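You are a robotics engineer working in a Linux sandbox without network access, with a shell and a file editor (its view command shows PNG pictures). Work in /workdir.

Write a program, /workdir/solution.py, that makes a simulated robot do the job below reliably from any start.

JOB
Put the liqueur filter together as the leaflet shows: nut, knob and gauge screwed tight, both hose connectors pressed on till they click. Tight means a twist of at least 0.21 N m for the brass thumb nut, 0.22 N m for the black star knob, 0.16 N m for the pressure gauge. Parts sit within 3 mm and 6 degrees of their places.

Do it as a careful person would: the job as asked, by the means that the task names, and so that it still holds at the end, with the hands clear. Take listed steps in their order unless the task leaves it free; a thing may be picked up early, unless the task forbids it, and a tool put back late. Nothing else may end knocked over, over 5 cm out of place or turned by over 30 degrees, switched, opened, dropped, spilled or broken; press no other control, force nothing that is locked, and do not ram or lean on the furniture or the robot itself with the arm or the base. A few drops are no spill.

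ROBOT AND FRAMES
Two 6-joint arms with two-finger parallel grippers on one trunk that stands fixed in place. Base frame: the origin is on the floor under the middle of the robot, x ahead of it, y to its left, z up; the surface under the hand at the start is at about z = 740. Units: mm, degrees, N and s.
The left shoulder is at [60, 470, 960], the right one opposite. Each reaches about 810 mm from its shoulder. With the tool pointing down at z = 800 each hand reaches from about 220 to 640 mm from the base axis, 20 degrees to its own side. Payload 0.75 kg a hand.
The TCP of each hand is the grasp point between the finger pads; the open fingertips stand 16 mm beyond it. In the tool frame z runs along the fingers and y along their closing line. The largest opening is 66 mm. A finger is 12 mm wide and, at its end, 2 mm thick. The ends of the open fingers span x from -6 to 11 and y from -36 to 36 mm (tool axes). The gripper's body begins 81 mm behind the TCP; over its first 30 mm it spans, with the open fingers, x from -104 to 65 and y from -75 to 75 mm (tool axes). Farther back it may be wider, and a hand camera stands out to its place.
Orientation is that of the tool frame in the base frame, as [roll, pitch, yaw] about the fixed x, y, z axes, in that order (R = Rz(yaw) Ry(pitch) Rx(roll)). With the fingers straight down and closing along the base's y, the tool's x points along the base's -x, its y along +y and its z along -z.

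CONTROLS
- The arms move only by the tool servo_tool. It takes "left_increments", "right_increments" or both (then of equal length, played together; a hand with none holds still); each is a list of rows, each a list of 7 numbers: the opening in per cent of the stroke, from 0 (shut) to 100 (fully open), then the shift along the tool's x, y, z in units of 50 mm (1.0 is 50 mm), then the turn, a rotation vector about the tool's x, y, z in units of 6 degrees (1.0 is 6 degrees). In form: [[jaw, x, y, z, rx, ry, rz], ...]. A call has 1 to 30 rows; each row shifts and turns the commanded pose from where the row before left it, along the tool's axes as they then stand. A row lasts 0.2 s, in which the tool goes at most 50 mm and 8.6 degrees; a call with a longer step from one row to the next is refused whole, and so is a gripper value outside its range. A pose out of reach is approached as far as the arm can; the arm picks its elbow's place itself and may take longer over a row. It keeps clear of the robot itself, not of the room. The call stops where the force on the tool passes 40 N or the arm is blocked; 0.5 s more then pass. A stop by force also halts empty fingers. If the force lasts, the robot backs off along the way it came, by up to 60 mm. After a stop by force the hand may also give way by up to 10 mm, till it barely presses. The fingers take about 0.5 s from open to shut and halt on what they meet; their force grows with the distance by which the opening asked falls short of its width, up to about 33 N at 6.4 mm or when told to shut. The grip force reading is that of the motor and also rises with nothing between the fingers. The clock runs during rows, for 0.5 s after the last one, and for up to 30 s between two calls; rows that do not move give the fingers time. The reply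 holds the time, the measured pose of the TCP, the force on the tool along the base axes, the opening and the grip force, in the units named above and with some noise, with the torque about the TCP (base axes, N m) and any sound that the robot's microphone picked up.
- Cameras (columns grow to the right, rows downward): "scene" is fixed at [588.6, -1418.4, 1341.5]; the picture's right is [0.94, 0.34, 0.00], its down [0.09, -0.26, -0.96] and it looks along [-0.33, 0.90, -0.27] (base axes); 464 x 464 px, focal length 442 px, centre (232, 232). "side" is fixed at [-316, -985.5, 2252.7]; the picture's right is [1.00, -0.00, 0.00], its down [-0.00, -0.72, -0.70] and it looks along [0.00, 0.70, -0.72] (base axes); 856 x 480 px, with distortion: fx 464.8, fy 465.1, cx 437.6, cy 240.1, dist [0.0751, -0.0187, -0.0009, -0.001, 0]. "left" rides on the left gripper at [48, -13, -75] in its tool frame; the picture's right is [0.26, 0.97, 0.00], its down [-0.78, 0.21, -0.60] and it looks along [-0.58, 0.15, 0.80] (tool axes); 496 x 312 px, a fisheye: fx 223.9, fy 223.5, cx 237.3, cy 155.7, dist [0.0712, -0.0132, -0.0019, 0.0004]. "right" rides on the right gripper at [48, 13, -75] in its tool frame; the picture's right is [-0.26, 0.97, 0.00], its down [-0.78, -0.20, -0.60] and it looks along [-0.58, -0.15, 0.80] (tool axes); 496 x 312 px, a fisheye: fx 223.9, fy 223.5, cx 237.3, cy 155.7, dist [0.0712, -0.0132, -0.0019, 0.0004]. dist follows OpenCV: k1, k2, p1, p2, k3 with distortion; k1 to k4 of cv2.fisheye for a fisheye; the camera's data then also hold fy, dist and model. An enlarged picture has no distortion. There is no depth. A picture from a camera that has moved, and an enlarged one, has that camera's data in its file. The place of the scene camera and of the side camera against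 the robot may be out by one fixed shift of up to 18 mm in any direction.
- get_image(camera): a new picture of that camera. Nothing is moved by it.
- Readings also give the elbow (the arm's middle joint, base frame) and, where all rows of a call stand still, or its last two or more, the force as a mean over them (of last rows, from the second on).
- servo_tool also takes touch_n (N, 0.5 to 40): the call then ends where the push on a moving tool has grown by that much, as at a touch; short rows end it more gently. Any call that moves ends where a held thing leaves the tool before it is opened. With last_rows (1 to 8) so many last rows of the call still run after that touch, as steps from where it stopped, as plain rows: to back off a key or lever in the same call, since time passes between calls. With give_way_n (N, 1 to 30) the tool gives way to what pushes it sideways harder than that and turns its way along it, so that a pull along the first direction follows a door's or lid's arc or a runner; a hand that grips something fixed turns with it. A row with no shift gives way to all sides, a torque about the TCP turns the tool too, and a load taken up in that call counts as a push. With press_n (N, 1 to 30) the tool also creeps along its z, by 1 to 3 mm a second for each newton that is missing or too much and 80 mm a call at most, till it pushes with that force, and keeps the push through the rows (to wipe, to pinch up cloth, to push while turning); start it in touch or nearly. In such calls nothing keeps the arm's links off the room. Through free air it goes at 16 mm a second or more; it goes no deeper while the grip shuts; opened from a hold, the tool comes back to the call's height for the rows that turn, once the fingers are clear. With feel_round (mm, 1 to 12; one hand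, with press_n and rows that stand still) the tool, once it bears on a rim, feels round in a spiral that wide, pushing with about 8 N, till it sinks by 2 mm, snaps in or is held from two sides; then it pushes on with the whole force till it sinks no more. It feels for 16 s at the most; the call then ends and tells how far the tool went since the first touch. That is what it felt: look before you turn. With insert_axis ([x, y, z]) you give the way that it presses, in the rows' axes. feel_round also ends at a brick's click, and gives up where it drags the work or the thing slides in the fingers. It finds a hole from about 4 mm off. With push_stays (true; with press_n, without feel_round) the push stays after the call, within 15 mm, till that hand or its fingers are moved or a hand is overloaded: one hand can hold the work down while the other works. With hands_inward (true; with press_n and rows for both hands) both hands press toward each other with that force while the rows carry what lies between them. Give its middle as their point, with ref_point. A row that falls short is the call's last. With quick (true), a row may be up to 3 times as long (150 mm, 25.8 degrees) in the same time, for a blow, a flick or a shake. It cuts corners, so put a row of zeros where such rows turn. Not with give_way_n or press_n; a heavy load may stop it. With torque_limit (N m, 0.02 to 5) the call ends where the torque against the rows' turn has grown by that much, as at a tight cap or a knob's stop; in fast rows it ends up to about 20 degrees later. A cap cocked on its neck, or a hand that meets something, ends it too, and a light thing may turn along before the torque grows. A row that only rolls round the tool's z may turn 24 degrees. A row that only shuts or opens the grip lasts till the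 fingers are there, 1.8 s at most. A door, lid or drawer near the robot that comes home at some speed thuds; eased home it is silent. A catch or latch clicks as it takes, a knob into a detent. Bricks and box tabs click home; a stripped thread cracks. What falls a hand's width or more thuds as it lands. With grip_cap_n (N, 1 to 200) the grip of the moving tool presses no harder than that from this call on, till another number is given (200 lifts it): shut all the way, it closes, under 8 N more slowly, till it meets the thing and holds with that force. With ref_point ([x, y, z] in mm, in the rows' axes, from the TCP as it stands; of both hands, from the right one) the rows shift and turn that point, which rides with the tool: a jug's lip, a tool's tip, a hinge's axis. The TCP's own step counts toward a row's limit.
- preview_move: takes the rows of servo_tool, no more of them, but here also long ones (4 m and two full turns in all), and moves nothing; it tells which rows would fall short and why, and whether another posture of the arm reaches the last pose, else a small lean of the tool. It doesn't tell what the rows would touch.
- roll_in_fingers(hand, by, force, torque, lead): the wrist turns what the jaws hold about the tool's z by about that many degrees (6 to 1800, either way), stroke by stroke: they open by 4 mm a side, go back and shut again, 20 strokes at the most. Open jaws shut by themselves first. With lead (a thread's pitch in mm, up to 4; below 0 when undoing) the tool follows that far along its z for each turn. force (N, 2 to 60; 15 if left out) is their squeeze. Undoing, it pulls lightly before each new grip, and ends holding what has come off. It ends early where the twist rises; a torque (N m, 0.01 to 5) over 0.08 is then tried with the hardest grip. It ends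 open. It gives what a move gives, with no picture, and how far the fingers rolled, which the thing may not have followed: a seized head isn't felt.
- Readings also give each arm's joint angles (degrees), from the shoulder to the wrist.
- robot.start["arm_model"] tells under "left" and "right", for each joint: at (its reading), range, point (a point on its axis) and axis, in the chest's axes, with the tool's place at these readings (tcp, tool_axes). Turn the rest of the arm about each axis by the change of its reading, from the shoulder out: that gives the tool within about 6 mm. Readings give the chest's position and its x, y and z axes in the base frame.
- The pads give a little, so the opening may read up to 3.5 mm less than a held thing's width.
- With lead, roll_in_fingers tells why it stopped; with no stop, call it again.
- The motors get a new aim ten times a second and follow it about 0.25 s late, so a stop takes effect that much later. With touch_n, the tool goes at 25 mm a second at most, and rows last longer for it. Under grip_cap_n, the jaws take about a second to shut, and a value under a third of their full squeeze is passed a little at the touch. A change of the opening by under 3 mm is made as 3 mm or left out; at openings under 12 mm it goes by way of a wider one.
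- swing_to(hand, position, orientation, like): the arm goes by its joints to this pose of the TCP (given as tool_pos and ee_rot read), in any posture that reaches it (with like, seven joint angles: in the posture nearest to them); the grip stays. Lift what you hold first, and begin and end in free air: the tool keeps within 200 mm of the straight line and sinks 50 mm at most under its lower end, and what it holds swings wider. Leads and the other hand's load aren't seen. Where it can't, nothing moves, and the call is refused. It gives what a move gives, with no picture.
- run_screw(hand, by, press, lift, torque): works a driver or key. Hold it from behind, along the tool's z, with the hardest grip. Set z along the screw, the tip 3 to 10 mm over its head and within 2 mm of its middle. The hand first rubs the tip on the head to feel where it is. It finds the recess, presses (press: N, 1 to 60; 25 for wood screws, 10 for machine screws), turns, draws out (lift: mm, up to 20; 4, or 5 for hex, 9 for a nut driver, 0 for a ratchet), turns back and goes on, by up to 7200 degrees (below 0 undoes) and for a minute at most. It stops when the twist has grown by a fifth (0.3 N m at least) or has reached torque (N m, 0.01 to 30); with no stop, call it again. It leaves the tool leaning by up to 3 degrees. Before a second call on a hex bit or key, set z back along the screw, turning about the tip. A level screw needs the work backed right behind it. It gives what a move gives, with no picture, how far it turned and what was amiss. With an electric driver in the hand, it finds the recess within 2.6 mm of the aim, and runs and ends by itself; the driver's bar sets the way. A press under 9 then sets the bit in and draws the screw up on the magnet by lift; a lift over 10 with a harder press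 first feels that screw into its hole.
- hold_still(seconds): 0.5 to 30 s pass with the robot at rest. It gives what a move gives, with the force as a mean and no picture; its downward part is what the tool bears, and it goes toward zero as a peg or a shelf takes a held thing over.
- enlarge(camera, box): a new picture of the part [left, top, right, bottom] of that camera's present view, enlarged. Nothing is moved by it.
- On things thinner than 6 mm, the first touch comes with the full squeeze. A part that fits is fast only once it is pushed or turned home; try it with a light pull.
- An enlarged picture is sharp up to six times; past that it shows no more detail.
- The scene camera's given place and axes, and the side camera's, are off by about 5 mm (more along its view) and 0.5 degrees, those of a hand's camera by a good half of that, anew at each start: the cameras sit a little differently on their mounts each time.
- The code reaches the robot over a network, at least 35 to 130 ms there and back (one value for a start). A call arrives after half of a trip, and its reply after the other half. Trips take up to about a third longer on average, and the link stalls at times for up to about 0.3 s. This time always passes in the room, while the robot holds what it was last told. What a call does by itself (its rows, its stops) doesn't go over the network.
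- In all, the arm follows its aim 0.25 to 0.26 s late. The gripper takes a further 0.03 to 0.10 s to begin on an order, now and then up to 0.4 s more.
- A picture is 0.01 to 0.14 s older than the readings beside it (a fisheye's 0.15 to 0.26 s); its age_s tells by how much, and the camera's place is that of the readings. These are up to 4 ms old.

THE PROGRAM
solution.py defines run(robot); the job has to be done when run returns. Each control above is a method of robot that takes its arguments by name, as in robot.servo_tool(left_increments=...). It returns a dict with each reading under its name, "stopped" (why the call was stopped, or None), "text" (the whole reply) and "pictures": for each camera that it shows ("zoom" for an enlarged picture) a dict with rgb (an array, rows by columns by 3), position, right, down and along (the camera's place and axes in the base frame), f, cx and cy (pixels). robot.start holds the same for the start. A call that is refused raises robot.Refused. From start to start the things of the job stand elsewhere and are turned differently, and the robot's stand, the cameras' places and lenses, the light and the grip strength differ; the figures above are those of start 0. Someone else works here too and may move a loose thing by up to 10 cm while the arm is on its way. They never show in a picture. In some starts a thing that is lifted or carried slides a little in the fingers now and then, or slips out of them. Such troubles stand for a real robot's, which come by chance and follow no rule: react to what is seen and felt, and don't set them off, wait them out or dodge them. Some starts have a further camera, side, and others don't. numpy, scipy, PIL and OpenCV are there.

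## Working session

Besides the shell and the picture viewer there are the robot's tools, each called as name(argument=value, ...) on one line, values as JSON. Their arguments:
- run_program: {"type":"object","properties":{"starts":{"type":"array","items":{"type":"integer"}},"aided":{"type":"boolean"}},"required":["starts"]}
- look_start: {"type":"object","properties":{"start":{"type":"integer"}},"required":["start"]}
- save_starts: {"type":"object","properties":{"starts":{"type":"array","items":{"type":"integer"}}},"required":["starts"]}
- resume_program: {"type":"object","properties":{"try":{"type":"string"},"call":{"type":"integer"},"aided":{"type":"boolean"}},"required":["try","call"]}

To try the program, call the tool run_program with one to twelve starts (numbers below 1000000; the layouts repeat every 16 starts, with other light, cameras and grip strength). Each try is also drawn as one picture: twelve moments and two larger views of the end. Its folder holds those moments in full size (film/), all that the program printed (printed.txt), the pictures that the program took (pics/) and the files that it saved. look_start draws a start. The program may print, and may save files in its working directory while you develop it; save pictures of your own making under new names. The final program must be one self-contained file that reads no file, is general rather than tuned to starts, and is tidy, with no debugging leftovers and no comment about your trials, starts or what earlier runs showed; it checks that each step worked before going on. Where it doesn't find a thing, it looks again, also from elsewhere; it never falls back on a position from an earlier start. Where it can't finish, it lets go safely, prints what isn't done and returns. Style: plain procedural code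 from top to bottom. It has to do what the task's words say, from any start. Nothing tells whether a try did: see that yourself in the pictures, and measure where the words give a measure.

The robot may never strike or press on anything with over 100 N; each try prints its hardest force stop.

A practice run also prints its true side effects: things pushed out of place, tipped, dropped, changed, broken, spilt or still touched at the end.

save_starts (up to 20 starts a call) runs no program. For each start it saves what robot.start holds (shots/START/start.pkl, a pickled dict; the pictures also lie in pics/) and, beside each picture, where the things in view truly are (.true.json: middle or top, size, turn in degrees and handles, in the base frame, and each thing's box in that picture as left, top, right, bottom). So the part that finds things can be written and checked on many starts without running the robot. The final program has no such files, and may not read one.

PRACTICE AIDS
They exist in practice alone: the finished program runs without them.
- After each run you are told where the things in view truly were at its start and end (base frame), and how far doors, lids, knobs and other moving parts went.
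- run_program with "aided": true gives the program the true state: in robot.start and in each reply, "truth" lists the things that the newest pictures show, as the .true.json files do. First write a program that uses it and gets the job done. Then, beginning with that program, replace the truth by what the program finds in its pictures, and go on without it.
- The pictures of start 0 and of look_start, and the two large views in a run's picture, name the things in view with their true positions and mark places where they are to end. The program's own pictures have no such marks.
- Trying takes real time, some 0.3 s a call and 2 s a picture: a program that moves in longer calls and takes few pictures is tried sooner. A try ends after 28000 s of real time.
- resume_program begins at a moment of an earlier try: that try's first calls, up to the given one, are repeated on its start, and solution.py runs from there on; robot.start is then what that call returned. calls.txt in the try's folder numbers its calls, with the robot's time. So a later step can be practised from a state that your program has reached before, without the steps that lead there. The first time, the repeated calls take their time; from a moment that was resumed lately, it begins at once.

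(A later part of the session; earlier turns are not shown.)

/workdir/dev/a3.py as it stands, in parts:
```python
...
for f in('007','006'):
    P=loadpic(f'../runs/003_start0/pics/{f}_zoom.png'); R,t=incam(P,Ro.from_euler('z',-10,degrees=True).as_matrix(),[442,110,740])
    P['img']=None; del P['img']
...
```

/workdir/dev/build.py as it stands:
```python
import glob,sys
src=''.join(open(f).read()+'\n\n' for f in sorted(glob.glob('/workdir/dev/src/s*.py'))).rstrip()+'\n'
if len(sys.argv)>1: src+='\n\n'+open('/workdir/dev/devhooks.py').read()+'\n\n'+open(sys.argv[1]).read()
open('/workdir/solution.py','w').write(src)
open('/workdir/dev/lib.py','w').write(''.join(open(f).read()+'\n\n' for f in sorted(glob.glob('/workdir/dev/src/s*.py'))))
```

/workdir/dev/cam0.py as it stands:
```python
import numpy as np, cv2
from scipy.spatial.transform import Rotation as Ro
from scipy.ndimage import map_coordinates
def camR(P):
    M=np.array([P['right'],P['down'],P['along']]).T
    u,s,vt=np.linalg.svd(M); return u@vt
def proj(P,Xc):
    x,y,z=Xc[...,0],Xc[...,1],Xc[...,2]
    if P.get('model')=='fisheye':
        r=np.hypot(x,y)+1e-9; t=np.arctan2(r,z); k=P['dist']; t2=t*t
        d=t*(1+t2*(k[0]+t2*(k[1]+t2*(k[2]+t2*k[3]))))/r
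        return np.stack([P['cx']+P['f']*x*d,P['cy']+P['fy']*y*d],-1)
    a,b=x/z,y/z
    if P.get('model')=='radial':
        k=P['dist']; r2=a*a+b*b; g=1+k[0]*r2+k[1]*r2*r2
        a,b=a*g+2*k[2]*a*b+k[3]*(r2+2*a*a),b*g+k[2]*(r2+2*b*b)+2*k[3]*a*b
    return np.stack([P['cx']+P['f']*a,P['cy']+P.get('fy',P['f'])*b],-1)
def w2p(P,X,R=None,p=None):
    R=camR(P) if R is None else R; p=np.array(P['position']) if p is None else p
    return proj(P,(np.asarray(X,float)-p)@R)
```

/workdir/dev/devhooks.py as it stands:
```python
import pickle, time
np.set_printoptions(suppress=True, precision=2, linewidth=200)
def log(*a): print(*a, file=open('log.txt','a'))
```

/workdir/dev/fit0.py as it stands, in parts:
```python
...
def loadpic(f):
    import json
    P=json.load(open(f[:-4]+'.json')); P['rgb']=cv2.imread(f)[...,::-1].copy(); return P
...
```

View /workdir/dev/v.png

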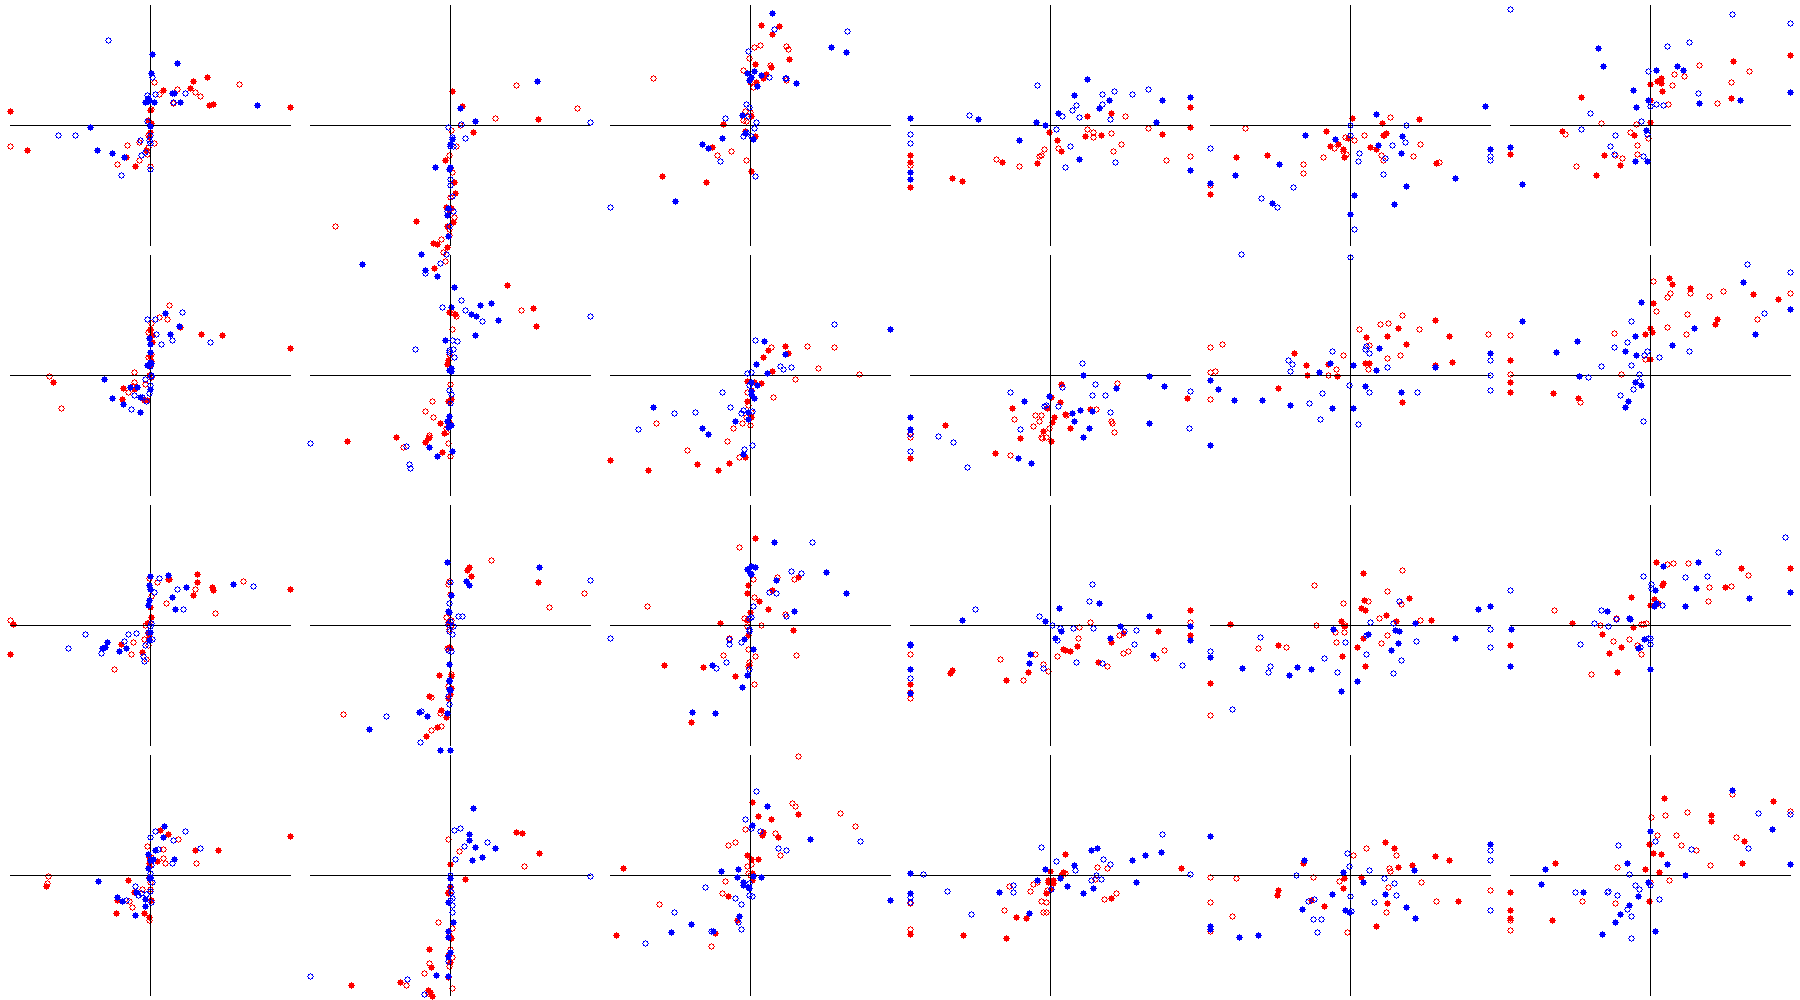

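```bash
cd /workdir/dev
cat > a9.py <<'E'
from fit0 import *
out=[]
for f,yaw,pt in(('012',0,[394.6,-401.7,950.1]),('016',90,[401.4,-400.3,950.7])):
    P=loadpic(f'../runs/003_start0/pics/{f}_zoom.png'); s=2
    im=cv2.resize(np.clip(P['rgb']*1.9,0,255).astype(np.uint8),None,fx=s,fy=s,interpolation=cv2.INTER_CUBIC)
    R=(Ro.from_euler('z',yaw,degrees=True)*Ro.from_euler('xyz',[180,0,180],degrees=True)).as_matrix()
    def px(X): return tuple(int(v) for v in w2p(P,R@np.array(X,float)+pt)*s)
    def pp(a,z): return px([a,-33,z] if yaw==0 else [0,a,z])
    for z in range(-160,21,20):
        cv2.line(im,pp(-100,z),pp(100,z),(0,200,0),1); cv2.putText(im,str(z),pp(-100,z),0,.5,(255,255,0),1)
    for a in range(-100,101,20):
        cv2.line(im,pp(a,-160),pp(a,20),(0,200,0),1); cv2.putText(im,str(a),pp(a,25),0,.5,(255,255,0),1)
    out.append(im)
cv2.imwrite('v.png',np.hstack(out)[...,::-1])
E
python3 a9.py
```

```text
(no output)
```

View /workdir/dev/v.png

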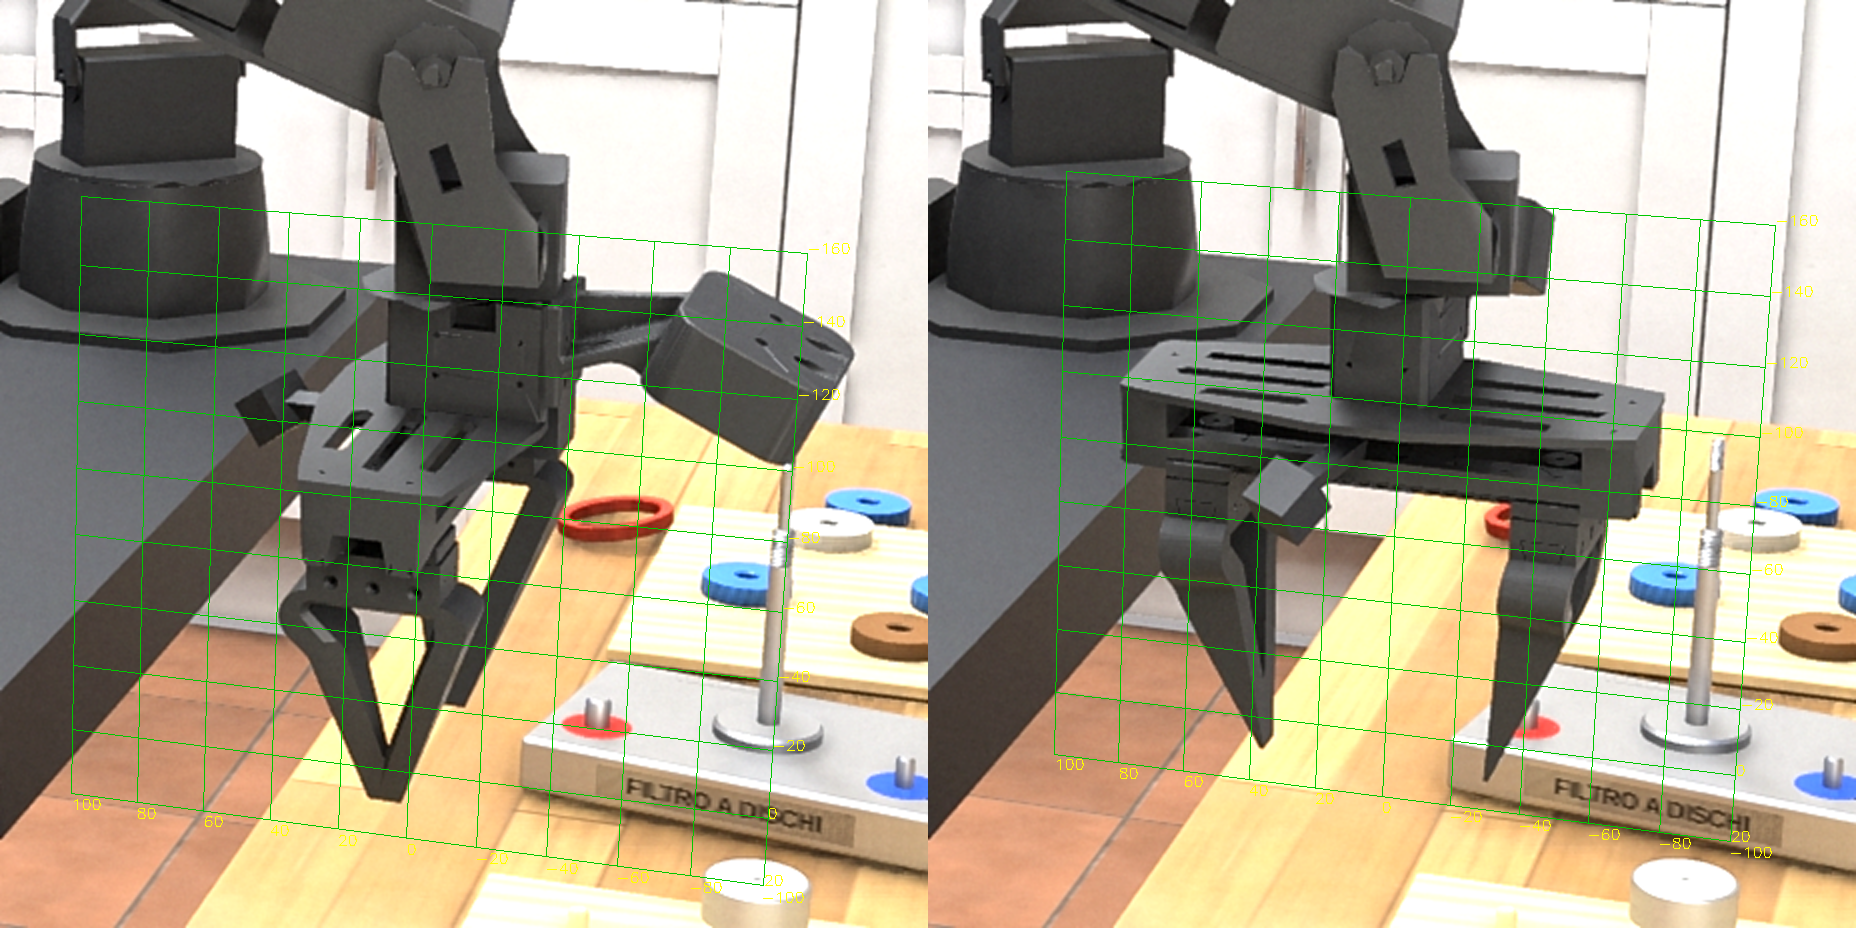

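```bash
cd /workdir/dev
cat > a10.py <<'E'
import json,cv2,numpy as np
np.set_printoptions(suppress=True,precision=2,linewidth=200)
tiles={}
for s in range(16):
    for cam in('left','right'):
        im=cv2.imread(f'../shots/{s}/pics/000_{cam}.png')[...,::-1]
        for t in json.load(open(f'../shots/{s}/pics/000_{cam}.true.json'))['things']:
            if 'box' not in t or 'board' in t['name']: continue
            l,tp,r,b=t['box']; cx,cy=(l+r)/2,(tp+b)/2; h=max(r-l,b-tp)*.7+2
            if cy-h<0 or cx-h<0 or cx+h>496: continue
            c=cv2.resize(im[int(cy-h):int(cy+h),int(cx-h):int(cx+h)],(96,96),interpolation=cv2.INTER_CUBIC)
            if (c.max(2)<45).mean()>(.45 if 'knob' in t['name'] else .12): continue
            tiles.setdefault(t['name'],{}).setdefault((s,cam),c)
M=np.zeros((96*len(tiles),96*20,3),np.uint8)
for i,k in enumerate(sorted(tiles)):
    for j,c in enumerate(list(tiles[k].values())[:20]): M[96*i:96*i+96,96*j:96*j+96]=c
cv2.imwrite('v.png',M[...,::-1])
E
python3 a10.py
```

```text
(no output)
```

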